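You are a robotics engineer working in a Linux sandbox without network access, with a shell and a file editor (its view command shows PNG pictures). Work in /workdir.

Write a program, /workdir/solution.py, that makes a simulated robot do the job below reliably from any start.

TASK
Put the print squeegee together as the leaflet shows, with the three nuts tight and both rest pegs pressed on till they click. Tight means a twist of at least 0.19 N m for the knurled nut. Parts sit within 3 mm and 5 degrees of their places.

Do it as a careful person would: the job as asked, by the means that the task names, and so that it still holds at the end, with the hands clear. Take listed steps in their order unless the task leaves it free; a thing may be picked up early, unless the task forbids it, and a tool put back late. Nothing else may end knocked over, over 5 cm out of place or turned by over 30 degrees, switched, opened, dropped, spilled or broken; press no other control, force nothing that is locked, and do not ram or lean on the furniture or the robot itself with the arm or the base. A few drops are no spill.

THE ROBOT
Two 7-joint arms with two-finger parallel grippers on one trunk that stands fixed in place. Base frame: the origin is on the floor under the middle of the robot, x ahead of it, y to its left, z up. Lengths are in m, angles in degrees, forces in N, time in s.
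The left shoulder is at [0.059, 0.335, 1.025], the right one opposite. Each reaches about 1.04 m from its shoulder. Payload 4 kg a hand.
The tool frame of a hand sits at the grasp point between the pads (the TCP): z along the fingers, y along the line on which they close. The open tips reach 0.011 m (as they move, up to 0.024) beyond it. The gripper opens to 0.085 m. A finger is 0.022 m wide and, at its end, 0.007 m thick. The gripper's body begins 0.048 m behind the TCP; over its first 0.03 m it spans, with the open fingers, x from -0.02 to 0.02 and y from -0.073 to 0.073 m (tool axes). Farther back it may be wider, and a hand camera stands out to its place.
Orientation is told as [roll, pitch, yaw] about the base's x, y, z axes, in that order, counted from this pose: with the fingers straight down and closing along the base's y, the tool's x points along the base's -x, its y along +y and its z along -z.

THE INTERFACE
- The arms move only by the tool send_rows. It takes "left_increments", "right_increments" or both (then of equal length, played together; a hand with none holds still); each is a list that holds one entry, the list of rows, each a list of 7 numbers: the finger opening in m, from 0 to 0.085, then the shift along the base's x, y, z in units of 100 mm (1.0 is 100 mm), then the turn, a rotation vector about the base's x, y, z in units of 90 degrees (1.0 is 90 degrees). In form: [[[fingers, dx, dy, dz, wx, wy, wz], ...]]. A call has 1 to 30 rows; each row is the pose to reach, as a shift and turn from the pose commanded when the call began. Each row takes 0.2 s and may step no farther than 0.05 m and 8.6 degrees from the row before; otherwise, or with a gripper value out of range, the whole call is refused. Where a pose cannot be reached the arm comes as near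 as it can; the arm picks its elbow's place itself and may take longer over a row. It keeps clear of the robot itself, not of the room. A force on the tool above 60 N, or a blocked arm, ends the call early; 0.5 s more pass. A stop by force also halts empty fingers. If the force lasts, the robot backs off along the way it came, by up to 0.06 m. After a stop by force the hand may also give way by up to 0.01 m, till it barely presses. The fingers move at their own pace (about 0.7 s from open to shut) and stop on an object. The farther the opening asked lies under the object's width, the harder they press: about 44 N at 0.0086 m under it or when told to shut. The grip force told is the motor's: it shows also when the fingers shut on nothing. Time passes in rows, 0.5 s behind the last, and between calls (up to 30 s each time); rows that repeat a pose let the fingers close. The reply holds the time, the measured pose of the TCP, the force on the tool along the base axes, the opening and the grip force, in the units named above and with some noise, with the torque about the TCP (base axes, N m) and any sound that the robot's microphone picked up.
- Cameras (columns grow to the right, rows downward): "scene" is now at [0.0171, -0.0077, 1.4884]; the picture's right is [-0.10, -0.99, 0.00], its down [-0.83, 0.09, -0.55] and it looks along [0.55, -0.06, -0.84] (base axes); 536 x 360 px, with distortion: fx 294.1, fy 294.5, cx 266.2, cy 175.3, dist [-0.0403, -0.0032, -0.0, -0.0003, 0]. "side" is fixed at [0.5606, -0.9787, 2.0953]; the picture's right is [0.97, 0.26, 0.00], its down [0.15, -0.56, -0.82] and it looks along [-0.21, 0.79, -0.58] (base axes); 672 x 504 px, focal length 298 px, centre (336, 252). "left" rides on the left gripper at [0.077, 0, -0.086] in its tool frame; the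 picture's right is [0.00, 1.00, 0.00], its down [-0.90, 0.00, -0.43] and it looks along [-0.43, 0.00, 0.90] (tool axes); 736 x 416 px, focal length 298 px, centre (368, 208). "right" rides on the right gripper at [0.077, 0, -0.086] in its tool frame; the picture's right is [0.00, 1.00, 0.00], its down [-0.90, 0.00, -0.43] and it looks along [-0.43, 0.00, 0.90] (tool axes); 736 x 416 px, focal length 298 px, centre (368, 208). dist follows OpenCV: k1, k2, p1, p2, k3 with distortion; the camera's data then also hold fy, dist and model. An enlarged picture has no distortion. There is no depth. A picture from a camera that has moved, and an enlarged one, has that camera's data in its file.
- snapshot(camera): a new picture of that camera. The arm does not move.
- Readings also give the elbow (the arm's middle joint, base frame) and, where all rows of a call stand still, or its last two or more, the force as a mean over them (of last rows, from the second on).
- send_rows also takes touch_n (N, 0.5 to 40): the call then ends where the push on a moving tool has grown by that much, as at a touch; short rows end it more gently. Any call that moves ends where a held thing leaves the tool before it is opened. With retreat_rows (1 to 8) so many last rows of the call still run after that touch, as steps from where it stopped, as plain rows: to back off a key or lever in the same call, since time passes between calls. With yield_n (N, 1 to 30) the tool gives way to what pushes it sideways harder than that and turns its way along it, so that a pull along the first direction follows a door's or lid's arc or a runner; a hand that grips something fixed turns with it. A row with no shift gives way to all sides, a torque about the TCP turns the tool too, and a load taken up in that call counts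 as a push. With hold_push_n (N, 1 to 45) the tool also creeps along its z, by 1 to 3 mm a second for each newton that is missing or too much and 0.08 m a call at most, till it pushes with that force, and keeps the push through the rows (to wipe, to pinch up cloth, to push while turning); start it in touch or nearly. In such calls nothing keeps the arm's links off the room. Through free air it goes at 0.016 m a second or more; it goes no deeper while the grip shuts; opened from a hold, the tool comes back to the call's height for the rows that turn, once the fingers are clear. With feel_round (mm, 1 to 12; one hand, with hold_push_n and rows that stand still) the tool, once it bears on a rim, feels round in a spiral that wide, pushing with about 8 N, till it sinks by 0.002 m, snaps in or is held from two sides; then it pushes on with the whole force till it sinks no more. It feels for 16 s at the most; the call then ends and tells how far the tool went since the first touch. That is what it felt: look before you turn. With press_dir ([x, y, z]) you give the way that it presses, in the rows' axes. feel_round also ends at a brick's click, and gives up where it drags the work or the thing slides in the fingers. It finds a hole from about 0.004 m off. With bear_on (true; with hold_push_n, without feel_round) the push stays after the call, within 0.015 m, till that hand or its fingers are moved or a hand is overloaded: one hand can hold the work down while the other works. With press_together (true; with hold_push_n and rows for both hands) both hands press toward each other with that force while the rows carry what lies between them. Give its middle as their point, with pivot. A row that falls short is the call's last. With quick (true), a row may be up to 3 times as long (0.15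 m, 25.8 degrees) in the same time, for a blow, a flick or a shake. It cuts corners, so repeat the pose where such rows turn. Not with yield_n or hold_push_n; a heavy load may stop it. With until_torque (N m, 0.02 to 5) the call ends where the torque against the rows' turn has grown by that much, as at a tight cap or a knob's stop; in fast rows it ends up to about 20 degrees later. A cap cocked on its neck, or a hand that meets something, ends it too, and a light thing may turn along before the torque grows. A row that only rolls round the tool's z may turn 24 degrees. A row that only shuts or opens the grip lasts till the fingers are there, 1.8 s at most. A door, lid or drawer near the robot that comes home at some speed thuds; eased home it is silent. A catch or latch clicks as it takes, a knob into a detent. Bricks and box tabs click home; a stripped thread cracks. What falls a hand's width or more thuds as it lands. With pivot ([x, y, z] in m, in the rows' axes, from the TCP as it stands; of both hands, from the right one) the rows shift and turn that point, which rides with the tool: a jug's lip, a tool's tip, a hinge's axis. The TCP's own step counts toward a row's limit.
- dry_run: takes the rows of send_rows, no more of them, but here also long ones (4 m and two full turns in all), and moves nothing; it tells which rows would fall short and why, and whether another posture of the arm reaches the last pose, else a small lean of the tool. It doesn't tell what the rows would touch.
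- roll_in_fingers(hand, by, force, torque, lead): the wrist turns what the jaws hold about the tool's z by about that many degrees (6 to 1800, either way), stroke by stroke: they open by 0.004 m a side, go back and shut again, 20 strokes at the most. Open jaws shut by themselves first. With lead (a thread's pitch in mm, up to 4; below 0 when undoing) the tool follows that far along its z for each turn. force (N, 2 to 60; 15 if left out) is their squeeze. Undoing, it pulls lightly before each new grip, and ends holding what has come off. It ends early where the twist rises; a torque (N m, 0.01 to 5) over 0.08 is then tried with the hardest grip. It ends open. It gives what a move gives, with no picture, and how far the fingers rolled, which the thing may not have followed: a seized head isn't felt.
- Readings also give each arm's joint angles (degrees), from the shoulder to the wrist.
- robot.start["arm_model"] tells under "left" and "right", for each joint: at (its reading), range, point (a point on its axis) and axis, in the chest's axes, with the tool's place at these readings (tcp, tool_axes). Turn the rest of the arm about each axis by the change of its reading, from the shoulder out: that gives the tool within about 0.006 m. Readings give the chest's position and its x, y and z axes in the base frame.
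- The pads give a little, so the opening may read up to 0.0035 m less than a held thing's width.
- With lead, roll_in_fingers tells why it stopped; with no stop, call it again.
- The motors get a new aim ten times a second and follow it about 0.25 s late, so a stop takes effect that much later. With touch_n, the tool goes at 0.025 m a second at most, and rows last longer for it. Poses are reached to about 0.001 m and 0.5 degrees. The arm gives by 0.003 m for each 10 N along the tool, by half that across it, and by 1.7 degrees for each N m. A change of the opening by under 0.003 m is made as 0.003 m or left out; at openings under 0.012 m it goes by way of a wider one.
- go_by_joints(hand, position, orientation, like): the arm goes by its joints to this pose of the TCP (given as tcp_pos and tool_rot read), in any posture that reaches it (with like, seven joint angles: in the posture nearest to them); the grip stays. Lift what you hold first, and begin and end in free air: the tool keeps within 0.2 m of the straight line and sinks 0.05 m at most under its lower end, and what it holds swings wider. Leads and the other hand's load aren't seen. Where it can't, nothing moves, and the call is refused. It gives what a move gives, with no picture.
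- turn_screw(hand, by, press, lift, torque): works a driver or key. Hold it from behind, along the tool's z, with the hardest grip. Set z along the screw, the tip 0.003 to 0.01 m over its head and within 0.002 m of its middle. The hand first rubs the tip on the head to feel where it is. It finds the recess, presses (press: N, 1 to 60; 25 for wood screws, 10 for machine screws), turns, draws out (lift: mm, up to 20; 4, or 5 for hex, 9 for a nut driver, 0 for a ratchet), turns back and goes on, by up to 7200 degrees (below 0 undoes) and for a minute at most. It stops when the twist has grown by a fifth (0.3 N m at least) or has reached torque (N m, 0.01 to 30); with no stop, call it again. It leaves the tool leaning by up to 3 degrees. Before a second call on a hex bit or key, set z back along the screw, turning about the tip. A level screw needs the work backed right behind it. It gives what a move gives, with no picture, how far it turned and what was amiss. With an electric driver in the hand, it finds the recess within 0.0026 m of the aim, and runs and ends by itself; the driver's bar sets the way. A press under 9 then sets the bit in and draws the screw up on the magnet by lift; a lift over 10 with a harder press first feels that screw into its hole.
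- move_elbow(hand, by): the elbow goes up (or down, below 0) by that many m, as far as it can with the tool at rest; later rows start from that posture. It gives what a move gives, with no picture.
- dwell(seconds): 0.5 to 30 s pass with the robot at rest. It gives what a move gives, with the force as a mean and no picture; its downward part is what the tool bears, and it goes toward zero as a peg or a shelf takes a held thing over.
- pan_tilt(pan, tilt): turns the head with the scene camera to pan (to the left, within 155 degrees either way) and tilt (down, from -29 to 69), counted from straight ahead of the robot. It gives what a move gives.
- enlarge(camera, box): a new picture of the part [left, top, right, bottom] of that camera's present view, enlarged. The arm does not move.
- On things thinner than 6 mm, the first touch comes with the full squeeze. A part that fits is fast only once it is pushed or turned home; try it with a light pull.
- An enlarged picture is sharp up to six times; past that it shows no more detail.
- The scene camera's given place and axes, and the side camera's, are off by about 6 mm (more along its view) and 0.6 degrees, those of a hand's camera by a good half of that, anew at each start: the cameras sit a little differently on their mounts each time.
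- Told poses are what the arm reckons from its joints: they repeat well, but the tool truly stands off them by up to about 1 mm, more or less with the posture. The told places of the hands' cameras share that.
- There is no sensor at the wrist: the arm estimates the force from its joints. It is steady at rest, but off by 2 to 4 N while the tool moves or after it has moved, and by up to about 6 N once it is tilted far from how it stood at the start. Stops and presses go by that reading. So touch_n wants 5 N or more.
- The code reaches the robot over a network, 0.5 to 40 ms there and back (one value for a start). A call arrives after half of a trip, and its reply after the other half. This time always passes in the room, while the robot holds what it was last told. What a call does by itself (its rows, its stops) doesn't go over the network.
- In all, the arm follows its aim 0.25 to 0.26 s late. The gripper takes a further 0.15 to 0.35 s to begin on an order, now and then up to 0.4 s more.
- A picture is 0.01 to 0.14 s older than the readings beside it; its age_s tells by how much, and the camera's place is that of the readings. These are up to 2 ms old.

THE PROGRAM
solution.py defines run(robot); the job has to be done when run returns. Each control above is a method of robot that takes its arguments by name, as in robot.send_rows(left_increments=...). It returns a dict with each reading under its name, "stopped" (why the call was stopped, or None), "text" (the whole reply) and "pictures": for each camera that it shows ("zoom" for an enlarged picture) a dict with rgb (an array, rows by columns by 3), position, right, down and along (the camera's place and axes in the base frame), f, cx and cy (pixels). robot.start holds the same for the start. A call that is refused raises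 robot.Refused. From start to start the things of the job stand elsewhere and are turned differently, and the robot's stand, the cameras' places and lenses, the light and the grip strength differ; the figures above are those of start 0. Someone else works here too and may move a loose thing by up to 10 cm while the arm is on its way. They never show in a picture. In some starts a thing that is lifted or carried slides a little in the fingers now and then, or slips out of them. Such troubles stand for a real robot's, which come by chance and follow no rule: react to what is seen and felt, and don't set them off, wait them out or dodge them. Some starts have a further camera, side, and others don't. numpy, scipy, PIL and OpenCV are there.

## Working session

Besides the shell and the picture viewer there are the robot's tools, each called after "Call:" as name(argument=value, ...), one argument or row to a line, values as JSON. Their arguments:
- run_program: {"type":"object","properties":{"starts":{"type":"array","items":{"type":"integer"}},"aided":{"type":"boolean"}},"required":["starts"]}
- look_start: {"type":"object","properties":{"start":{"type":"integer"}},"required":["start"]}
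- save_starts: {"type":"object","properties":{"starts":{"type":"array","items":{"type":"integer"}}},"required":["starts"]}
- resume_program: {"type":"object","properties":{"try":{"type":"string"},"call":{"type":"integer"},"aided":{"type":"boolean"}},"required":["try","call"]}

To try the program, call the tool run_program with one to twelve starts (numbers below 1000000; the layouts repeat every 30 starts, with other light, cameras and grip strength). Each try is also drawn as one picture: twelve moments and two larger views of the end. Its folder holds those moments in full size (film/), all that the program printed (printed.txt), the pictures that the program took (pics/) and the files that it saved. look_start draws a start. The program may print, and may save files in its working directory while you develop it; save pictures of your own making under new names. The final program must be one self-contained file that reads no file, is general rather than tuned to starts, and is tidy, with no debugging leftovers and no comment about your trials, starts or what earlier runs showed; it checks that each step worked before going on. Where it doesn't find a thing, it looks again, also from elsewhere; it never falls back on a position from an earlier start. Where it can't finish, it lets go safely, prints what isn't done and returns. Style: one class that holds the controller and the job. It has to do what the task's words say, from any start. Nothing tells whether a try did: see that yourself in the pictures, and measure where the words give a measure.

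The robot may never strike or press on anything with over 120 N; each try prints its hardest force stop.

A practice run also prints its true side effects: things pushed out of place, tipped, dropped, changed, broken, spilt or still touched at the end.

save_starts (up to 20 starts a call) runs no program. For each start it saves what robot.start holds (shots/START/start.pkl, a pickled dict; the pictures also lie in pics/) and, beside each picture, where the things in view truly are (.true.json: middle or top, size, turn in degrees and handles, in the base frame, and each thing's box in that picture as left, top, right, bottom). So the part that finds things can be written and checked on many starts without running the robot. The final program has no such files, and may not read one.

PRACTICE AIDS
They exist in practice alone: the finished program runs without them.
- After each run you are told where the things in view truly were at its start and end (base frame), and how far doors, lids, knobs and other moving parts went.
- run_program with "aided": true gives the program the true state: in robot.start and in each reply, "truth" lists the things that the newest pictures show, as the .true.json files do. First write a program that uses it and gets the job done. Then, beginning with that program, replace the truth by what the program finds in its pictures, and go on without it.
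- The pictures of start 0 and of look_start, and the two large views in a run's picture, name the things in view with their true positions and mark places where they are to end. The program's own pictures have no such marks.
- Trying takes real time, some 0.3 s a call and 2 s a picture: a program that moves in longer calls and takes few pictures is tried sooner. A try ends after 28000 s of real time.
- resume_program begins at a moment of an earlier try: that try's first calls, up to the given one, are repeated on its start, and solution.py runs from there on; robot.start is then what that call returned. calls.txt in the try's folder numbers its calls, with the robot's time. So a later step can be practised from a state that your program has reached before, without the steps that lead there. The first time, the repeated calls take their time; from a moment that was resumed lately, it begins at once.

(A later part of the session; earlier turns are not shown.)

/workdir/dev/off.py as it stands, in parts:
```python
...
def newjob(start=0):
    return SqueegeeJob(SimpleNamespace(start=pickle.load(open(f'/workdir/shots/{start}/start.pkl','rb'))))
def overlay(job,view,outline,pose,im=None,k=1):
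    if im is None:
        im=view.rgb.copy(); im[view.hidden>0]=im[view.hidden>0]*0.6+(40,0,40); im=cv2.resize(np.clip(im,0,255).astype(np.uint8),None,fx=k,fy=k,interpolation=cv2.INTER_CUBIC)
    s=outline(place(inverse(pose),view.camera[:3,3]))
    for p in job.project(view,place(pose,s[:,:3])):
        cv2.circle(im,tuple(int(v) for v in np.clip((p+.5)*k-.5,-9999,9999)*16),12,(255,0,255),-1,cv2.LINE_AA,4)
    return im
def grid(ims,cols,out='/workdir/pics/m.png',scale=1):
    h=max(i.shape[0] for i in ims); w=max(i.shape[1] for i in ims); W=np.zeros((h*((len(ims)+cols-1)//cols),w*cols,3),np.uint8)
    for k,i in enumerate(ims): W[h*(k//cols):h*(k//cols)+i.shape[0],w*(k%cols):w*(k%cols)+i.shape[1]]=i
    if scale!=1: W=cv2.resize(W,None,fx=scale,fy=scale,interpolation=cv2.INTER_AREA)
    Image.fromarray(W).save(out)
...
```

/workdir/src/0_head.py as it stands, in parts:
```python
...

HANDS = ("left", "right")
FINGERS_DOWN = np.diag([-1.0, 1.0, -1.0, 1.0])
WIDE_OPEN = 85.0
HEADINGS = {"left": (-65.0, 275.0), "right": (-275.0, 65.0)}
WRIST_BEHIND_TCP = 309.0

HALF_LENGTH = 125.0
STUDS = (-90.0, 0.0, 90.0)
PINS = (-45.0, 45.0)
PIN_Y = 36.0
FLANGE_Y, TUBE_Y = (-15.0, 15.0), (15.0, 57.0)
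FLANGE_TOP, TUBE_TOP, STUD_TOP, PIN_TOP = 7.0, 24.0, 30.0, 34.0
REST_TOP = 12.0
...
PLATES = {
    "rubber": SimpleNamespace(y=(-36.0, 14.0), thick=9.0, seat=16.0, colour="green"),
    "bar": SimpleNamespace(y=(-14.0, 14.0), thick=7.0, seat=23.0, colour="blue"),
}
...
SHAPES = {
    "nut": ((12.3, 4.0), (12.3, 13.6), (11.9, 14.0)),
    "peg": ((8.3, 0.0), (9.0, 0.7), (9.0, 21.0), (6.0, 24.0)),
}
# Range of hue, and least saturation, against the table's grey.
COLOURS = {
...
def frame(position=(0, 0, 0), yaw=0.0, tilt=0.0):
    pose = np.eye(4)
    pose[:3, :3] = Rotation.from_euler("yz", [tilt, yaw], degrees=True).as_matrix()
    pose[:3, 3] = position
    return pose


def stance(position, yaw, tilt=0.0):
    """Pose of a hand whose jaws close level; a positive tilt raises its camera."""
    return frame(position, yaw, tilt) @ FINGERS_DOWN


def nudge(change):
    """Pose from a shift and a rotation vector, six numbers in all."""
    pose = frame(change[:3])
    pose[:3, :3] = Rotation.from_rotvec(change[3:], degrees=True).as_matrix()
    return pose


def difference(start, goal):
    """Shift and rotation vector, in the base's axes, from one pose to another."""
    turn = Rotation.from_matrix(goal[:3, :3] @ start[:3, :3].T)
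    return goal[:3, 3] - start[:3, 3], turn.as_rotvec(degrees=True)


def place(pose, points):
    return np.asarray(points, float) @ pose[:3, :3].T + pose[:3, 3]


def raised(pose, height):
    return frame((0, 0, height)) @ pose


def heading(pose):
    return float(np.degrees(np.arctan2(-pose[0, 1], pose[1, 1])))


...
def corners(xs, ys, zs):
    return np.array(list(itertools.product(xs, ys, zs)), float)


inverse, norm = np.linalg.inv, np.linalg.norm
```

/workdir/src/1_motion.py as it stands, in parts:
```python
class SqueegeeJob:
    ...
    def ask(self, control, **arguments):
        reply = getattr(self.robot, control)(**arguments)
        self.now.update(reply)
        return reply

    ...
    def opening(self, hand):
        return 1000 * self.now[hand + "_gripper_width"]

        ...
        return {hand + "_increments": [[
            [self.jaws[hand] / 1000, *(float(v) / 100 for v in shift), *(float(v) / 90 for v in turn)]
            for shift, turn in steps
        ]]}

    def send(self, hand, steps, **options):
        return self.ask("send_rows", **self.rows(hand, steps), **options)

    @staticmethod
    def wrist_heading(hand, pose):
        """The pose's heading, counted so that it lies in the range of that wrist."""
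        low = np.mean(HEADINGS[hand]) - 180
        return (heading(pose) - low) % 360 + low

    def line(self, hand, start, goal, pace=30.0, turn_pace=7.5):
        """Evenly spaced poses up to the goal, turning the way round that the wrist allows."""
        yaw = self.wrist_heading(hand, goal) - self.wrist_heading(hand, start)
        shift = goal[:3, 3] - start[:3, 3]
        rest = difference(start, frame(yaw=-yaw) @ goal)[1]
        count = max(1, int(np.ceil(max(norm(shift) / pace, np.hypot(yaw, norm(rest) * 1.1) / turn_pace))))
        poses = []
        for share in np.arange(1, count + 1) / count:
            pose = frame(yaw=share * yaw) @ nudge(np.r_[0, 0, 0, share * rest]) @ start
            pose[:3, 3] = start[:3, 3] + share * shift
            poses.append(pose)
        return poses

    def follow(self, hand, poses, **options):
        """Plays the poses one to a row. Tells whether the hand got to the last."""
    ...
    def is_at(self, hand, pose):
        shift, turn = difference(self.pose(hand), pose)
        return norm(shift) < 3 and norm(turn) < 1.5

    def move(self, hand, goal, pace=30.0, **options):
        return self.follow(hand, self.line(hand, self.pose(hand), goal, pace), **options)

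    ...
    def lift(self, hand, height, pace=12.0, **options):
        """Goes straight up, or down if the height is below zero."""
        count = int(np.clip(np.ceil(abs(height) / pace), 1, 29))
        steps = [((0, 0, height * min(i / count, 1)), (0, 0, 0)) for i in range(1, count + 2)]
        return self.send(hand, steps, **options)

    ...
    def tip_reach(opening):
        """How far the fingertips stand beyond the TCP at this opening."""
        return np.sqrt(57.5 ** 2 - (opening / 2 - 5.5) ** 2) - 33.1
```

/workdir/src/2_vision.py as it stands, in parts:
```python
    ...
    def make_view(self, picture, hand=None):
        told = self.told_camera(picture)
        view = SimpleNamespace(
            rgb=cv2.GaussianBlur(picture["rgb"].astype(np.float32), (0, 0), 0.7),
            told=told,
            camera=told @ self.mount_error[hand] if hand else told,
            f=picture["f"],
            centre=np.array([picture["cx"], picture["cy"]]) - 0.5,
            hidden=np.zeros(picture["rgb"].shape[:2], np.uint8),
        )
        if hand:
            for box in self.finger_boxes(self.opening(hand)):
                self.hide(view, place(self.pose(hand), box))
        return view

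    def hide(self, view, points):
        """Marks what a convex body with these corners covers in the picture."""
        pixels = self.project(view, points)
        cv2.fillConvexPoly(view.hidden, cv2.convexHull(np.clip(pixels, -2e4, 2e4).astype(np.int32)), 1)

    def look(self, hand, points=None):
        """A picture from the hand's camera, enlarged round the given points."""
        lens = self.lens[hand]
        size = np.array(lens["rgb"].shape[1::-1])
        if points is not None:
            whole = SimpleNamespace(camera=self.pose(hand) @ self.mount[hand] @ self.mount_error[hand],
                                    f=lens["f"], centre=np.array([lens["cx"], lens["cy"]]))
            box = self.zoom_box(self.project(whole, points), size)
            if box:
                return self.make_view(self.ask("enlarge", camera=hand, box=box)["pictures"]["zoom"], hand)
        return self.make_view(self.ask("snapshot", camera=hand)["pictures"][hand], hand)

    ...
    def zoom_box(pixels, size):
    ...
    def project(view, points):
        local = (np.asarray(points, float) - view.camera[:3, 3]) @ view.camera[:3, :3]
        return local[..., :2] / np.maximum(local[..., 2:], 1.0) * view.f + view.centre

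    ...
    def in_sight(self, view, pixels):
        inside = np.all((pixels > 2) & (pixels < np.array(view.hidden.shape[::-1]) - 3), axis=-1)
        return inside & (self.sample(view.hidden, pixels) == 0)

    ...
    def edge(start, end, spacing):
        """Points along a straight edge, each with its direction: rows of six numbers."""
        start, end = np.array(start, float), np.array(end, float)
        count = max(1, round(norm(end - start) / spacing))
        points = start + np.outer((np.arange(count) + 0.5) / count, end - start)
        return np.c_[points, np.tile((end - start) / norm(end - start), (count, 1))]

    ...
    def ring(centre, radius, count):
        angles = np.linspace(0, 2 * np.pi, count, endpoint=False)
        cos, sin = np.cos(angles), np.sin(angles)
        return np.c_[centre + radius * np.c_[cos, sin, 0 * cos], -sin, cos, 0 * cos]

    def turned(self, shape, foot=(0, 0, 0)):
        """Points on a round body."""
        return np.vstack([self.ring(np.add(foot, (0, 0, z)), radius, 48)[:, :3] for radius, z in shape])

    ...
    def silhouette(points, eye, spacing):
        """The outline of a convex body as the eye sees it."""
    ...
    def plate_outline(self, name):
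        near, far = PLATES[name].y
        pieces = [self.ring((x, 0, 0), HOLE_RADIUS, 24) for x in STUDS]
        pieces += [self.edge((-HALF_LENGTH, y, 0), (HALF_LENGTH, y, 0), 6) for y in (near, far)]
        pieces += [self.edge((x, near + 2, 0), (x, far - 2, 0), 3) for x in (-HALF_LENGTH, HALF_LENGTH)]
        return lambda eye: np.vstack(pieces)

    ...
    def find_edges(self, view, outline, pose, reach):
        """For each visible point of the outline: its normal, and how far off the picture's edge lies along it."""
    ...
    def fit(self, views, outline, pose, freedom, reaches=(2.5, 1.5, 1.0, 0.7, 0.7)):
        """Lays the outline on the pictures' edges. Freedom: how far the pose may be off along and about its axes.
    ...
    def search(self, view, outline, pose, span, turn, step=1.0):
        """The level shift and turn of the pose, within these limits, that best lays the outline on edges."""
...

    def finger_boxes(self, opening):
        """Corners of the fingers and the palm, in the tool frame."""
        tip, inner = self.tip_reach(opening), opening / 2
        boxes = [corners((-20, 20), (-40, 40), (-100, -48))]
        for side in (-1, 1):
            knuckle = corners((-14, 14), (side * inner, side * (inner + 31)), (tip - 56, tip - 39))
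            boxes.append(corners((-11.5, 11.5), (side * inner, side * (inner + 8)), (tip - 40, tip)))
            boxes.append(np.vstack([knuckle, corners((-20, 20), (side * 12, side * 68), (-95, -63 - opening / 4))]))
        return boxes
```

View /workdir/pics/m.png

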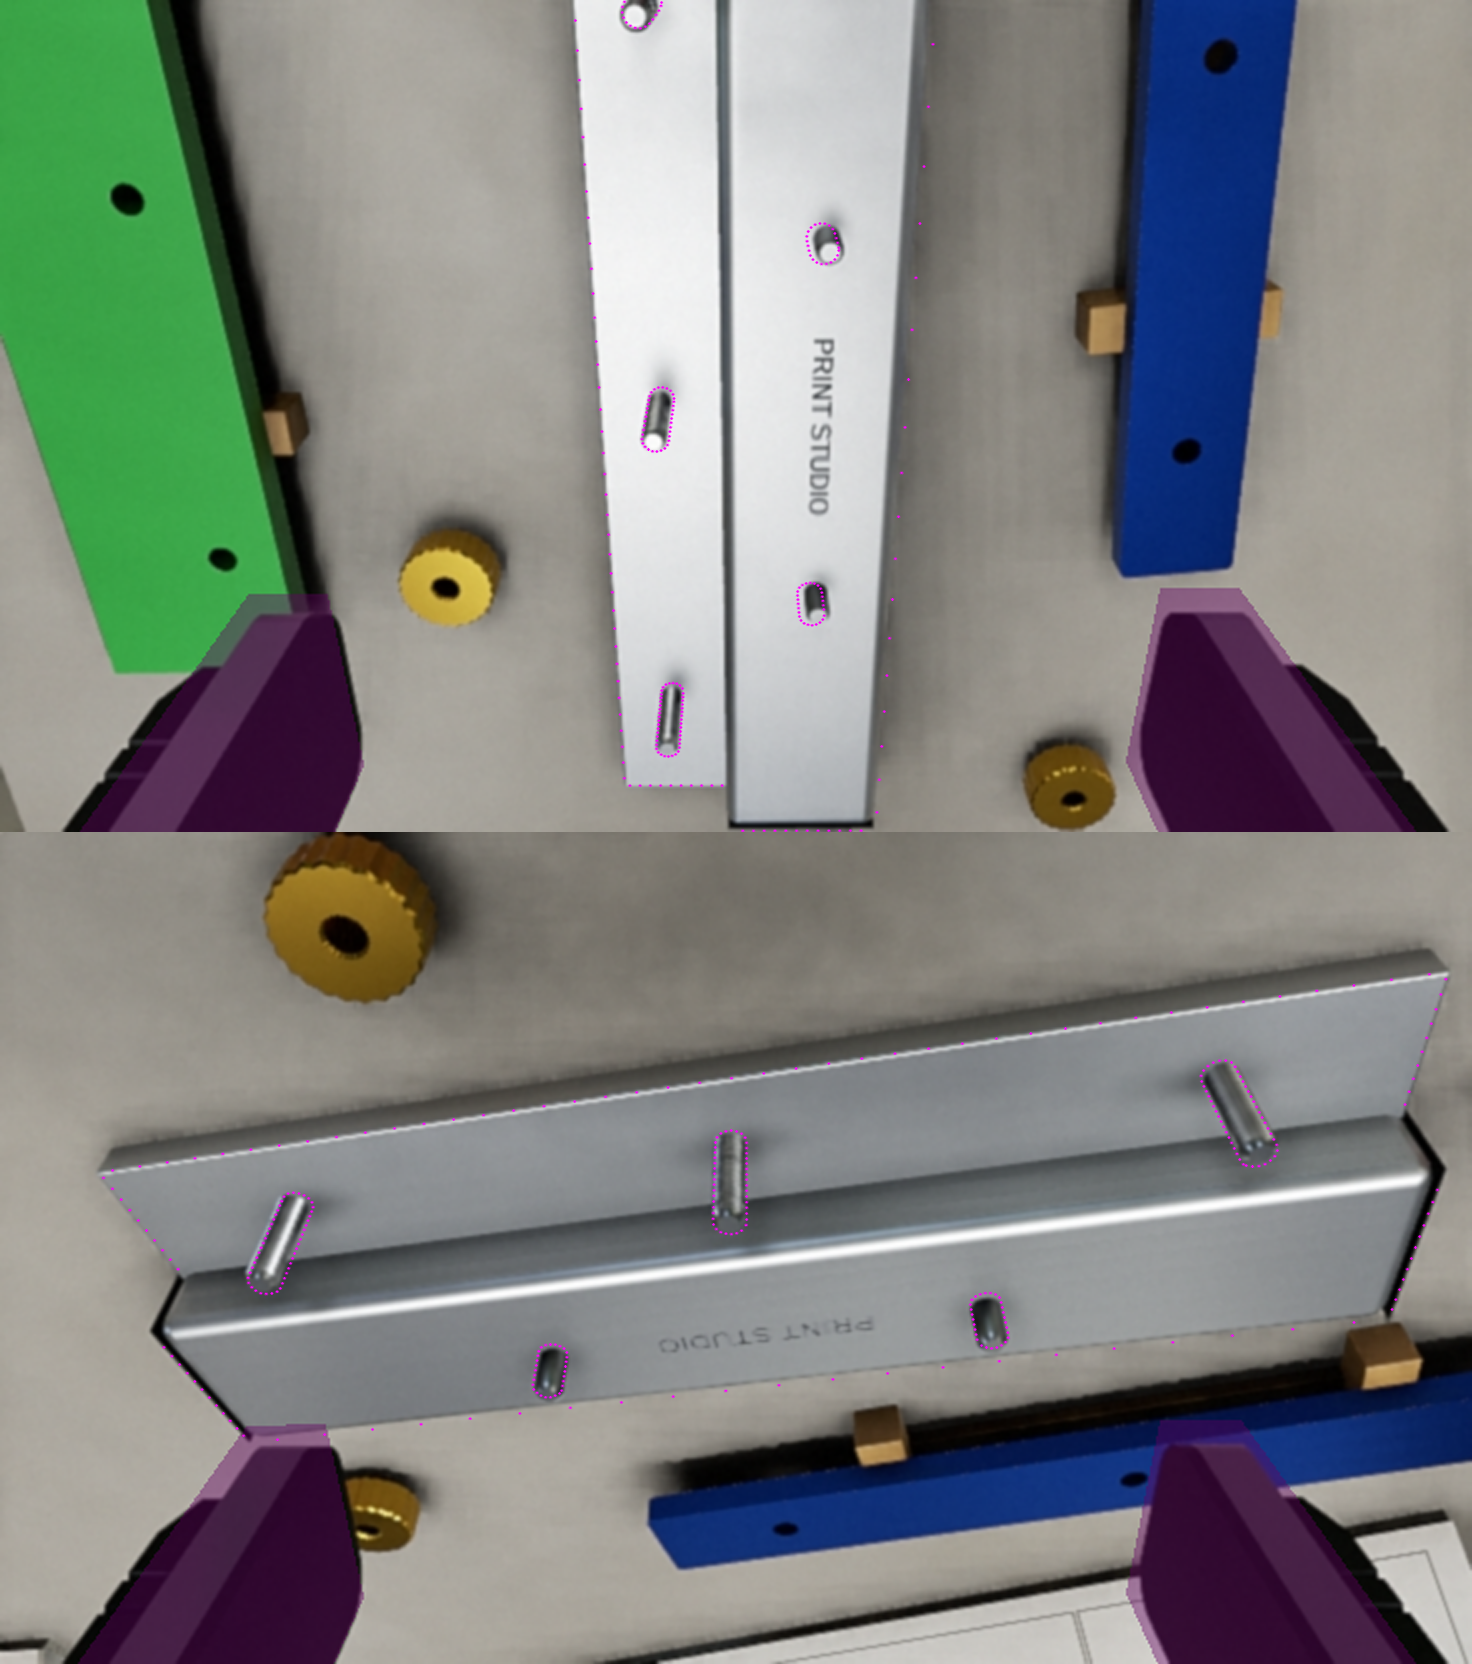

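```bash
cd /workdir; python3 - <<'EOF'
import re
p='src/2_vision.py'; s=open(p).read()
i=s.index('    def finger_boxes'); s=s[:i]; 
s=s.replace("""            for box in self.finger_boxes(self.opening(hand)):
                self.hide(view, place(self.pose(hand), box))
        return view

    def hide(self, view, points):
        \"\"\"Marks what a convex body with these corners covers in the picture.\"\"\"
        pixels = self.project(view, points)
        cv2.fillConvexPoly(view.hidden, cv2.convexHull(np.clip(pixels, -2e4, 2e4).astype(np.int32)), 1)
""","""            self.hide(view, self.pose(hand), self.finger_boxes(self.opening(hand)))
        return view

    def expected_view(self, hand, pose):
        \"\"\"The view, without a picture, that the hand's camera has with the hand at this pose.\"\"\"
        lens = self.lens[hand]
        return SimpleNamespace(camera=pose @ self.mount[hand] @ self.mount_error[hand], f=lens["f"],
                               centre=np.array([lens["cx"], lens["cy"]]) - 0.5,
                               hidden=np.zeros(lens["rgb"].shape[:2], np.uint8))

    def hide(self, view, pose, boxes):
        \"\"\"Marks what these convex bodies, given by their corners, cover in the picture.\"\"\"
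        for box in boxes:
            pixels = np.clip(self.project(view, place(pose, box)), -2e4, 2e4)
            cv2.fillConvexPoly(view.hidden, cv2.convexHull(pixels.astype(np.int32)), 1)
""")
i=s.index('        lens = self.lens[hand]\n        size'); j=s.index('            if box:')
s=s[:i]+"""        if points is not None:
            whole = self.expected_view(hand, self.pose(hand))
            box = self.zoom_box(self.project(whole, points), np.array(whole.hidden.shape[::-1]))
"""+s[j:]
open(p,'w').write(s)
p='src/1_motion.py'; s=open(p).read()
i=s.index('    @staticmethod\n    def wrist_heading'); j=s.index('    def line')
s=s[:i]+'''    def arm_shape(self, hand, pose):
        """The arm's stretch from shoulder to wrist, and the wrist's bend and roll, with the elbow out."""
        span = pose[:3, 3] - WRIST_BEHIND_TCP * pose[:3, 2] - self.shoulder[hand]
        stretch = norm(span)
        ahead = span / stretch
        left = np.array([-ahead[1], ahead[0], 0]) / norm(ahead[:2])
        along = (UPPER_ARM ** 2 - FOREARM ** 2 + stretch ** 2) / (2 * stretch)
        aside = np.sqrt(max(UPPER_ARM ** 2 - along ** 2, 0))
        forearm = span - along * ahead - aside * (0.6 * np.cross(ahead, left) + 0.8 * SIDE[hand] * left)
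        x, y, z = forearm @ pose[:3, :3] / norm(forearm)
        return stretch, np.degrees(np.arccos(z)), np.degrees(np.arctan2(y, x))

    def strain(self, hand, pose):
        """Above zero where the pose is out of the arm's comfortable reach; in mm or degrees."""
        stretch, bend, roll = self.arm_shape(hand, pose)
        return max(stretch - 712, 330 - stretch, bend - 110, 20 - bend, abs(roll) - 168)

'''+s[j:]
s=s.replace("""        yaw = self.wrist_heading(hand, goal) - self.wrist_heading(hand, start)
""","""        roll = self.arm_shape(hand, goal)[2] - self.arm_shape(hand, start)[2]
        yaw = (heading(goal) - heading(start) - roll + 180) % 360 - 180 + roll
""")
open(p,'w').write(s)
p='src/0_head.py'; s=open(p).read()
s=s.replace('''HEADINGS = {"left": (-65.0, 275.0), "right": (-275.0, 65.0)}
WRIST_BEHIND_TCP = 309.0''','''UPPER_ARM, FOREARM, WRIST_BEHIND_TCP = 421.0, 314.0, 309.0''').replace('''HANDS = ("left", "right")
''','''HANDS = ("left", "right")
SIDE = {"left": 1, "right": -1}
''')
open(p,'w').write(s)
EOF
cat > src/3_plan.py <<'EOF'
    # ---------------------------------------------------------------- room for the hands

    def finger_boxes(self, opening):
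        """Corners of the fingers' links and of the palm, in the tool frame."""
        tip, inner = self.tip_reach(opening), opening / 2
        boxes = [corners((-20, 20), (-40, 40), (-100, -48))]
        for side in (-1, 1):
            boxes.append(corners((-11.5, 11.5), (side * inner, side * (inner + 7.5)), (tip - 40, tip)))
            knuckle = corners((-14, 14), (side * inner, side * (inner + 31)), (tip - 56, tip - 39))
            link = corners((-20, 20), (side * 12, side * 68), (-63 - opening / 3, 0))
            link[1::2] = knuckle[::2]
            boxes += [knuckle, link]
        return boxes

    @staticmethod
    def skin(box, spacing):
        """Points over the faces of a body with eight corners."""
        counts = [int(norm(box[step] - box[0]) / spacing) + 2 for step in (4, 2, 1)]
        shares = corners(*(np.linspace(0, 1, count) for count in counts))
        shares = shares[((shares == 0) | (shares == 1)).any(1)]
        return np.prod(1 - np.abs(shares[:, None] - corners((0, 1), (0, 1), (0, 1))), axis=2) @ box

    def hand_points(self, opening):
        """Points over the whole hand, with its camera and the wrist, in the tool frame."""
        boxes = self.finger_boxes(opening) + [
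            corners((64, 100), (-14, 14), (-118, -83)),
            corners((35, 80), (-48, 48), (-172, -134)),
            corners((-56, -35), (-20, 20), (-123, -84)),
        ]
        wrist = [self.ring((0, 0, z), 39 if z > -160 else 48, 14)[:, :3] for z in range(-100, -360, -28)]
        return np.vstack([self.skin(box, 6 if box[:, 2].max() > 0 else 16) for box in boxes] + wrist)

    @staticmethod
    def plate_box(name):
        return corners((-HALF_LENGTH, HALF_LENGTH), PLATES[name].y, (-PLATES[name].thick, 0))

    def handle_boxes(self):
        """The handle with all that has been fitted to it, in the handle's frame."""
        ends = (-HALF_LENGTH, HALF_LENGTH)
        boxes = [corners(ends, FLANGE_Y, (0, FLANGE_TOP)), corners(ends, TUBE_Y, (0, TUBE_TOP))]
        boxes += [self.plate_box(name) + (0, 0, PLATES[name].seat) for name in PLATES if name in self.fitted]
        for kind, x, y, top in [("nut", x, 0, STUD_TOP) for x in STUDS] + [("peg", x, PIN_Y, PIN_TOP) for x in PINS]:
            radius = 3
            if (kind, x) in self.fitted:
                radius, top = SHAPES[kind][1][0], SEATS[kind] + SHAPES[kind][-1][1]
            boxes.append(corners((x - radius, x + radius), (y - radius, y + radius), (0, top)))
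        return boxes

    def part_boxes(self, name):
        kind = name.split()[0]
        if kind == "handle":
            return self.handle_boxes()
        if kind in PLATES:
            return [self.plate_box(kind)]
        if kind in SHAPES:
            radius, height = SHAPES[kind][1][0], SHAPES[kind][-1][1]
            return [corners((-radius, radius), (-radius, radius), (0, height))]
        return [corners(*box) for box in FIXTURES[name]]

    def obstacles(self, without=()):
        """Each box of each thing on the table, as the way into its frame and its half sizes."""
        carried = [held.name for held in self.held.values() if held]
        return [(inverse(pose @ frame(box.mean(0))), np.ptp(box, axis=0) / 2)
                for name, pose in self.parts.items() if name not in without and name not in carried
                for box in self.part_boxes(name)]

    @staticmethod
    def clearance(points, obstacles):
        """The least distance from the points to the obstacles; below zero inside one."""
        least = 100.0
        for into, half in obstacles:
            beyond = np.abs(place(into, points)) - half
            inside = beyond.max(1).min()
            if inside < least:
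                least = min(least, inside if inside < 0 else norm(np.maximum(beyond, 0), axis=1).min())
        return least

    def loaded_hand(self, hand):
        """Points over the hand as it is now and over what it holds, in the tool frame."""
        points = [self.hand_points(max(self.opening(hand), self.jaws[hand]))]
        if self.held[hand]:
            points += [place(self.held[hand].pose, self.skin(box, 12)) for box in self.part_boxes(self.held[hand].name)]
        return np.vstack(points)

    def travel(self, hand, goal):
        """Takes the hand to the goal over the things on the table, by the lowest way that is clear."""
        start, points, obstacles = self.pose(hand), self.loaded_hand(hand), self.obstacles()
        pace = 25.0 if self.held[hand] else 40.0
        lowest = [place(pose, points)[:, 2].min() - self.table for pose in (start, goal)]
        back = np.r_[self.shoulder[hand][:2] - (start[:2, 3] + goal[:2, 3]) / 2, 0]
        routes = []
        for height, retreat in ((0, 0), (45, 0), (60, 0), (100, 0), (60, 70), (120, 70), (140, 150), (250, 200)):
            high = [raised(pose, max(0, height - low)) for pose, low in zip((start, goal), lowest)]
            over = self.line(hand, *high, pace)
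            for share, pose in zip(np.linspace(0, 1, len(over) + 1)[1:], over):
                pose[:3, 3] += back / norm(back) * retreat * np.sin(np.pi * share)
            room = min(self.clearance(place(pose, points), obstacles) for pose in high + over)
            ends = min(self.clearance(place(pose, points), obstacles) for pose in (start, goal))
            floor = min(place(pose, points)[:, 2].min() for pose in high + over) - self.table
            strain = max(max(self.arm_shape(hand, pose)[0] for pose in over) - 725, 0)
            routes.append((min(room, floor, 14, ends + 10) - strain / 3 - len(routes) / 10, high, over))
            if min(room, floor) >= 14 and not strain:
                break
        _, high, over = max(routes, key=lambda route: route[0])
        poses = [start]
        for pose in [high[0]] + over + [goal]:
            if norm(pose - poses[-1]) > 1e-6:
                poses += self.line(hand, poses[-1], pose, pace * 1.2, 8.2)
        return self.follow(hand, poses[1:] or [goal]) or self.move(hand, goal)

    def park(self, hand):
        """Takes the hand back beside the trunk, out of the other's way and of the head camera's sight."""
        home = stance((330, 450 * SIDE[hand], self.shoulder[hand][2] + 80), 70 * SIDE[hand])
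        if self.is_at(hand, home):
            return
        if self.table is None:
            self.lift(hand, max(0, home[2, 3] - self.pose(hand)[2, 3]), 30)
            self.move(hand, home, 40)
        else:
            self.travel(hand, home)

    def use(self, hand):
        for other in HANDS:
            if other != hand:
                self.park(other)

    def viewpoint(self, hand, near, points, heights):
        """A clear pose, turned like the given one and close above it, from which the camera sees most of the points."""
        body, obstacles = self.loaded_hand(hand), self.obstacles()
        blinds = self.finger_boxes(self.jaws[hand] if not self.held[hand] else self.opening(hand))
        if self.held[hand]:
            blinds += [place(self.held[hand].pose, box) for box in self.part_boxes(self.held[hand].name)]
        view = self.expected_view(hand, np.eye(4))
        self.hide(view, np.eye(4), blinds)
        options = []
        for x, y, z in corners((0, -25, -50, -80, 30), (0, -35, 35, -65, 65), heights):
            pose = frame(place(frame(yaw=heading(near)), (x, y, z))) @ near
            seen = self.in_sight(view, self.project(view, place(inverse(pose), points))).mean()
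            options.append((100 * seen - norm((x, y, z)) / 10 - max(self.strain(hand, pose), 0), pose))
        options.sort(key=lambda option: -option[0])
        for _, pose in options:
            if self.clearance(place(pose, body), obstacles) > 10:
                return pose
        return raised(near, max(heights))

EOF
cat > src/4_find.py <<'EOF'
    # ---------------------------------------------------------------- finding the parts

    def calibration_poses(self, hand, target):
        """Poses of the hand that show the target from directions as different as can be."""
        body, obstacles = self.hand_points(WIDE_OPEN), self.obstacles()
        poses = []
        for yaw, tilt in itertools.product(range(-180, 180, 20), (-20, 0, 15, 30)):
            pose = stance((0, 0, 0), yaw, tilt)
            pose[:3, 3] = target - place(pose @ self.mount[hand], (0, 0, 240))
            if self.strain(hand, pose) < 0 and self.clearance(place(pose, body), obstacles) > 30:
                poses.append(pose)
        chosen = poses[:1]
        while len(chosen) < min(8, len(poses)):
            chosen.append(max(poses, key=lambda pose: min(norm(difference(pose, other)[1] * (2, 2, 1)) for other in chosen)))
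        return sorted(chosen, key=lambda pose: -SIDE[hand] * self.arm_shape(hand, pose)[2], reverse=True)

    def calibrate(self, hand):
        """Finds how the hand's camera truly sits, from views of the rubber. Tells whether they agree."""
        outline, rubber, sightings = self.plate_outline("rubber"), self.parts["rubber"], []
        for pose in self.calibration_poses(hand, place(rubber, (0, -11, 0))):
            self.travel(hand, pose)
            view = self.look(hand, place(rubber, corners((-140, 140), (-50, 30), (0,))))
            seen = self.search(view, outline, rubber, 24, 4, 2)
            seen, match = self.fit([view], outline, seen, (8, 8, 10, 2, 2, 3), (4, 3, 2, 1, 0.7))
            if match > 0.8:
                sightings.append((view, seen))
        if len(sightings) < 5:
            return False
        marks = np.array([(-90, 0, 0), (0, 0, 0), (90, 0, 0), (-60, -36, 0), (60, -36, 0)])

        def errors(unknowns):
            points = place(frame(unknowns[6:9], unknowns[9]), marks)
            gaps = [unknowns[:6] / (20, 20, 20, 2, 2, 2)]
            for view, seen in sightings:
                true = SimpleNamespace(camera=view.told @ nudge(unknowns[:6]), f=view.f, centre=view.centre)
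                scale = norm(seen[:3, 3] - view.camera[:3, 3]) / view.f
                gaps.append(scale * (self.project(true, points) - self.project(view, place(seen, marks))).ravel())
            return np.concatenate(gaps)

        best = least_squares(errors, np.r_[np.zeros(6), rubber[:3, 3], heading(rubber)])
        if np.sqrt(np.mean(best.fun ** 2)) > 0.5:
            return False
        self.mount_error[hand] = nudge(best.x[:6])
        self.parts["rubber"] = frame(best.x[6:9], best.x[9])
        return True

EOF
python3 - <<'EOF'
p='/workdir/src/0_head.py'; s=open(p).read()
s=s.replace('''# Range of hue''','''SEATS = {"nut": PLATES["bar"].seat, "peg": TUBE_TOP}
# Things that stay where they are, as boxes in their own frames.
FIXTURES = {
    "rest of rubber": [((-66, 66), (-41, 19), (0, REST_TOP))],
    "rest of bar": [((-66, 66), (-22, 22), (0, REST_TOP))],
    "leaflet": [((-210, 210), (0, 120), (0, 282))],
}
LEAFLET_LEAN = 20.0
# Range of hue''')
open(p,'w').write(s)
EOF
cat > dev/tail.py <<'EOF'

# ---------------- development only
import pickle, time, traceback
np.set_printoptions(precision=2, suppress=True, linewidth=200)
OUT=open('out.txt','w')
def P(*a): print(*a,file=OUT); OUT.flush()
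def p6(T): return np.r_[T[:3,3],Rotation.from_matrix(T[:3,:3]).as_euler('xyz',degrees=True)]
def seed(job, truth):
    k={'nut':0,'peg':0}; job.table=740.0
    for t in truth:
        g=frame(np.array(t['centre'])*1000,t['yaw']); n=t['name']
        if n=='squeegee handle': job.parts['handle']=g@frame((0,-21,-17))
        if n=='squeegee rubber': job.parts['rubber']=g@frame((0,11,4.5)); job.parts['rest of rubber']=g@frame((0,11,-16.5))
        if n=='clamp bar': job.parts['bar']=g@frame((0,0,3.5)); job.parts['rest of bar']=g@frame((0,0,-15.5))
        if n=='knurled nut': job.parts['nut %d'%k['nut']]=g@frame((0,0,-7)); k['nut']+=1
        if n=='rest peg': job.parts['peg %d'%k['peg']]=g@frame(tilt=90)@frame((0,0,-12)); k['peg']+=1
        if n=='leaflet': job.parts['leaflet']=g@frame((0,-96.5,-133))@nudge([0,0,0,-20,0,0])
def aided_start(robot):
    job=SqueegeeJob(robot)
    for h in HANDS: job.park(h)
    job.ask('pan_tilt',pan=-3,tilt=50); seed(job, job.ask('snapshot',camera='scene')['truth'])
    return job
def save(job,name='state.pkl'):
    pickle.dump({k:v for k,v in job.__dict__.items() if k not in('robot',) and not callable(v)},open(name,'wb'))
EOF
cat > dev/e6.py <<'EOF'
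def run(robot):
    job=aided_start(robot); h='right'; log=[]
    P(job.calibrate(h), p6(job.mount_error[h]), p6(job.parts['rubber']), job.now['t'])
    def look(tag,target,yaw,tilt,d,r):
        pose=stance((0,0,0),yaw,tilt); pose[:3,3]=target-place(pose@job.mount[h],(0,-0.2*d,d))
        if job.strain(h,pose)>0 or job.clearance(place(pose,job.hand_points(85)),job.obstacles())<5 or place(pose,job.hand_points(85))[:,2].min()<750: return
        ok=job.travel(h,pose); v=job.look(h,target+corners((-r,r),(-r,r),(0,))); log.append((tag,v.__dict__)); P(tag,yaw,tilt,ok,np.array(job.arm_shape(h,job.pose(h))),job.now['right_joint angles'][3:])
    H=job.parts['handle']
    for yaw in (30,-10,-55,-100,-145,-190,-235):
        for tilt in (-20,15): look('handle',place(H,(-60,18,20)),yaw,tilt,170,36)
    for tag,T,c in (('nut',job.parts['nut 0'],7),('peg',job.parts['peg 0'],12)):
        for yaw,tilt in ((0,0),(0,-30),(-90,0),(-90,-25),(-180,25)): look(tag,place(T,(0,0,c)),yaw,tilt,170,18)
    pickle.dump(log,open('log.pkl','wb')); save(job)
EOF
cat > dev/mk.sh <<'EOF'
#!/bin/bash
# mk.sh [experiment files]: builds solution.py
cd /workdir; if [ $# -gt 0 ]; then cat src/[0-9]*.py dev/tail.py "$@" > solution.py; else cat src/[0-9]*.py > solution.py; fi; python3 -m py_compile solution.py
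EOF
chmod +x dev/mk.sh; dev/mk.sh dev/e6.py
cat > dev/t2.py <<'EOF'
exec(open('dev/off.py').read())
log=pickle.load(open(f'runs/004_start0/log.pkl','rb')); job=newjob(0)
for l in log[::3]:
    job.now.update(l['r']); h=l['h']; print(h,np.array(job.arm_shape(h,job.pose(h))),l['r'][h+'_joint angles'][3:],l['r'][h+'_tool_rot'])
EOF
python3 dev/t2.py
```

```text
right [510.64  74.15 162.38] [92.6, 51.8, 73.0, 163.3] [-0.1, 0.1, 46.9]
right [506.94  76.84 115.16] [93.5, 40.1, 69.3, 123.3] [0.1, -0.1, 2.3]
right [496.12  64.32 -18.88] [96.4, 14.7, 45.8, 13.5] [-0.3, 9.9, -133.4]
right [501.27  85.59  48.58] [95.3, 39.2, 65.1, 66.0] [-0.4, -14.9, -42.8]
right [581.57  72.77 116.47] [76.3, 46.5, 62.4, 124.4] [0.2, -10.5, 1.1]
left [ 662.5    86.18 -153.38] [52.2, 48.8, 84.3, 154.1] [0.1, 0.0, -42.9]
left [ 670.81   90.05 -107.34] [49.0, 68.3, 97.7, 101.7] [-0.1, 0.1, 1.9]
left [643.9   76.36  30.76] [58.3, 64.0, 79.6, -33.4] [-0.4, 10.0, 137.1]
left [724.55 105.02 -66.46] [22.7, 73.6, 105.5, 63.4] [0.0, -14.9, 46.9]
left [ 667.63   81.39 -115.69] [50.1, 74.6, 87.6, 112.3] [-0.2, -9.9, 1.0]
```

Call:
run_program(
  starts=[13],
  aided=true,
)

```text
start 13: the program ran to its end; ended at 105 s after 71 calls; force stops 0; side effects: none; picture: runs/008_start13/film.png
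truly, at the start (base frame, m): squeegee handle middle [0.614, -0.082, 0.757], turned -47.0 degrees; squeegee rubber middle [0.462, -0.135, 0.756], turned -45.0 degrees; clamp bar middle [0.648, 0.019, 0.755], turned -45.0 degrees; knurled nut middle [0.607, -0.24, 0.747], turned -127.0 degrees; knurled nut middle [0.696, -0.318, 0.747], turned -86.0 degrees; knurled nut middle [0.737, -0.194, 0.747], turned 26.0 degrees; rest peg middle [0.461, -0.039, 0.749], turned 70.0 degrees; rest peg middle [0.491, 0.104, 0.749], turned -86.0 degrees; batten rest middle [0.462, -0.135, 0.746], turned -45.0 degrees; batten rest middle [0.648, 0.019, 0.746], turned -45.0 degrees; leaflet middle [0.786, 0.119, 0.873], turned -52.0 degrees; motor plug middle [0.689, -0.423, 0.746], turned 45.0 degrees; motor plug middle [0.733, -0.379, 0.746], turned 45.0 degrees; motor plug middle [0.737, -0.426, 0.746], turned 45.0 degrees; motor plug middle [0.777, -0.335, 0.746], turned 45.0 degrees; motor plug middle [0.78, -0.383, 0.746], turned 45.0 degrees
truly, at the end (base frame, m): squeegee handle middle [0.614, -0.082, 0.757], turned -47.0 degrees; squeegee rubber middle [0.462, -0.135, 0.756], turned -45.0 degrees; clamp bar middle [0.648, 0.019, 0.755], turned -45.0 degrees; knurled nut middle [0.67, -0.295, 0.747], turned -123.0 degrees; knurled nut middle [0.696, -0.318, 0.747], turned -86.0 degrees; knurled nut middle [0.737, -0.194, 0.747], turned 26.0 degrees; rest peg middle [0.461, -0.039, 0.749], turned 70.0 degrees; rest peg middle [0.491, 0.104, 0.749], turned -86.0 degrees; batten rest middle [0.462, -0.135, 0.746], turned -45.0 degrees; batten rest middle [0.648, 0.019, 0.746], turned -45.0 degrees; leaflet middle [0.786, 0.119, 0.873], turned -52.0 degrees
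```

```bash
cd /workdir; R=$(ls -d runs/*_start13 | tail -1); head -1 $R/out.txt; grep -c True $R/out.txt; grep False $R/out.txt; cat > dev/geo3.py <<'EOF'
exec(open('dev/off.py').read())
R=sys.argv[1]; log=[(t,SimpleNamespace(**v)) for t,v in pickle.load(open(R+'/log.pkl','rb'))]
job=newjob(13); job.__dict__.update(pickle.load(open(R+'/state.pkl','rb')))
V=[v for t,v in log if t=='handle']; H=job.parts['handle']
names='stud_top stud_r stud_ch pin_x pin_y pin_top pin_r pin_ch tube_top fl_y fl_top fl_x cap_x back_y stud_x'.split()
g=np.array([30,3,1,45,36.5,34,3,1,24,-15,7,125,125,56,90.])
def pieces(g,eye,fixed=None):
    st,sr,sc,px,py,pt,pr,pc,tt,fy,ft,fx,cx,by,sx=g
    out=[job.silhouette(job.turned(((sr,ft),(sr,st-sc),(sr-sc,st)),(x,0,0)),eye,.7) for x in(-sx,0)]
    out+=[job.edge((-125,fy,ft),(0,fy,ft),3),job.edge((-fx,-15,ft),(-fx,15,ft),2)]
    def vis(p):
        share=np.clip((24-p[:,2])/(eye[2]-p[:,2]),0,1); return p[p[:,1]+share*(eye[1]-p[:,1])<14]
    out=[vis(p) for p in out]
    out+=[job.silhouette(job.turned(((pr,tt),(pr,pt-pc),(pr-pc,pt)),(-px,py,0)),eye,.7), job.edge((-cx,18,tt),(-cx,53,tt),2)]
    return np.vstack(out)
poses=[job.search(v,lambda e:pieces(g,e),H,4,1,.5) for v in V]
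from scipy.spatial import cKDTree
for it in range(6):
    obs=[]
    for i,v in enumerate(V):
        o=lambda e:pieces(g,e)
        poses[i],q=job.fit([v],o,poses[i],(2,2,.01,0,0,1),(1.5,1,.6) if it<2 else (.6,.5))
        p,n,gap,w,_=job.find_edges(v,o,poses[i],1.0 if it<3 else .5); obs.append((p+n*gap[:,None],w))
    def res(x):
        gg=x[:len(g)]; out=[(gg-g0)*0.3]
        for i,v in enumerate(V):
            d=x[len(g)+3*i:len(g)+3*i+3]; T=poses[i]@frame((d[0],d[1],0),d[2]); eye=place(inverse(T),v.camera[:3,3])
            s=pieces(gg,eye); a=job.project(v,place(T,s[:,:3])); t=job.project(v,place(T,s[:,:3]+.1*s[:,3:]))-a; t/=norm(t,axis=1,keepdims=True)
            m=job.project(v,place(poses[i],obs[i][0])); k=cKDTree(a).query(m)[1]; e=m-a[k]
            out.append((e[:,0]*t[k,1]-e[:,1]*t[k,0])*170/v.f*obs[i][1])
            out.append((T[:2,3]-mean[:2])*2); out.append([(heading(T)-mh)*5])
        return np.concatenate(out)
    g0=g.copy(); mean=np.mean([p[:3,3] for p in poses],0); mh=np.mean([heading(p) for p in poses])
    x0=np.r_[g,np.zeros(3*len(V))]
    def jac(x):
        return np.array([(res(x+e*.05)-res(x-e*.05))/.1 for e in np.eye(len(x))]).T
    s=least_squares(res,x0,jac,loss='cauchy',f_scale=.15,max_nfev=3); g=s.x[:len(g)]
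    if it>3: print(dict(zip(names,g.round(2).tolist())))
print(np.array([p6(p)[[0,1,2,5]] for p in poses]))
ims=[overlay(job,v,lambda e:pieces(g,e),p) for v,p in zip(V,poses)]
grid(ims[:12:2],2)
EOF
python3 dev/geo3.py $R
```

```text
True [ 1.35  1.54 -1.41  0.31 -0.01 -0.2 ] [ 469.81 -127.41  760.54    0.      0.    -44.85] 34.0
24
{'stud_top': 29.85, 'stud_r': 2.89, 'stud_ch': 1.21, 'pin_x': 45.03, 'pin_y': 38.0, 'pin_top': 34.22, 'pin_r': 2.91, 'pin_ch': 1.63, 'tube_top': 23.68, 'fl_y': -14.44, 'fl_top': 8.04, 'fl_x': 124.51, 'cap_x': 125.36, 'back_y': 56.0, 'stud_x': 90.07}
{'stud_top': 29.78, 'stud_r': 2.89, 'stud_ch': 1.28, 'pin_x': 45.08, 'pin_y': 38.03, 'pin_top': 34.16, 'pin_r': 2.93, 'pin_ch': 1.72, 'tube_top': 23.75, 'fl_y': -14.44, 'fl_top': 7.9, 'fl_x': 124.62, 'cap_x': 125.38, 'back_y': 56.0, 'stud_x': 90.15}
[[598.78 -95.97 740.   -46.35]
 [598.37 -95.88 740.   -46.55]
 [598.65 -95.98 740.   -46.49]
 [599.03 -95.93 740.   -46.46]
 [598.58 -95.72 740.   -46.46]
 [598.84 -95.65 740.   -46.43]
 [598.82 -95.78 740.   -46.46]
 [598.82 -95.69 740.   -46.56]
 [598.97 -95.61 740.   -46.53]
 [599.35 -95.61 740.   -46.51]
 [599.18 -95.64 740.   -46.48]
 [599.1  -95.72 740.   -46.4 ]
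 [599.28 -95.93 740.   -46.52]]
```

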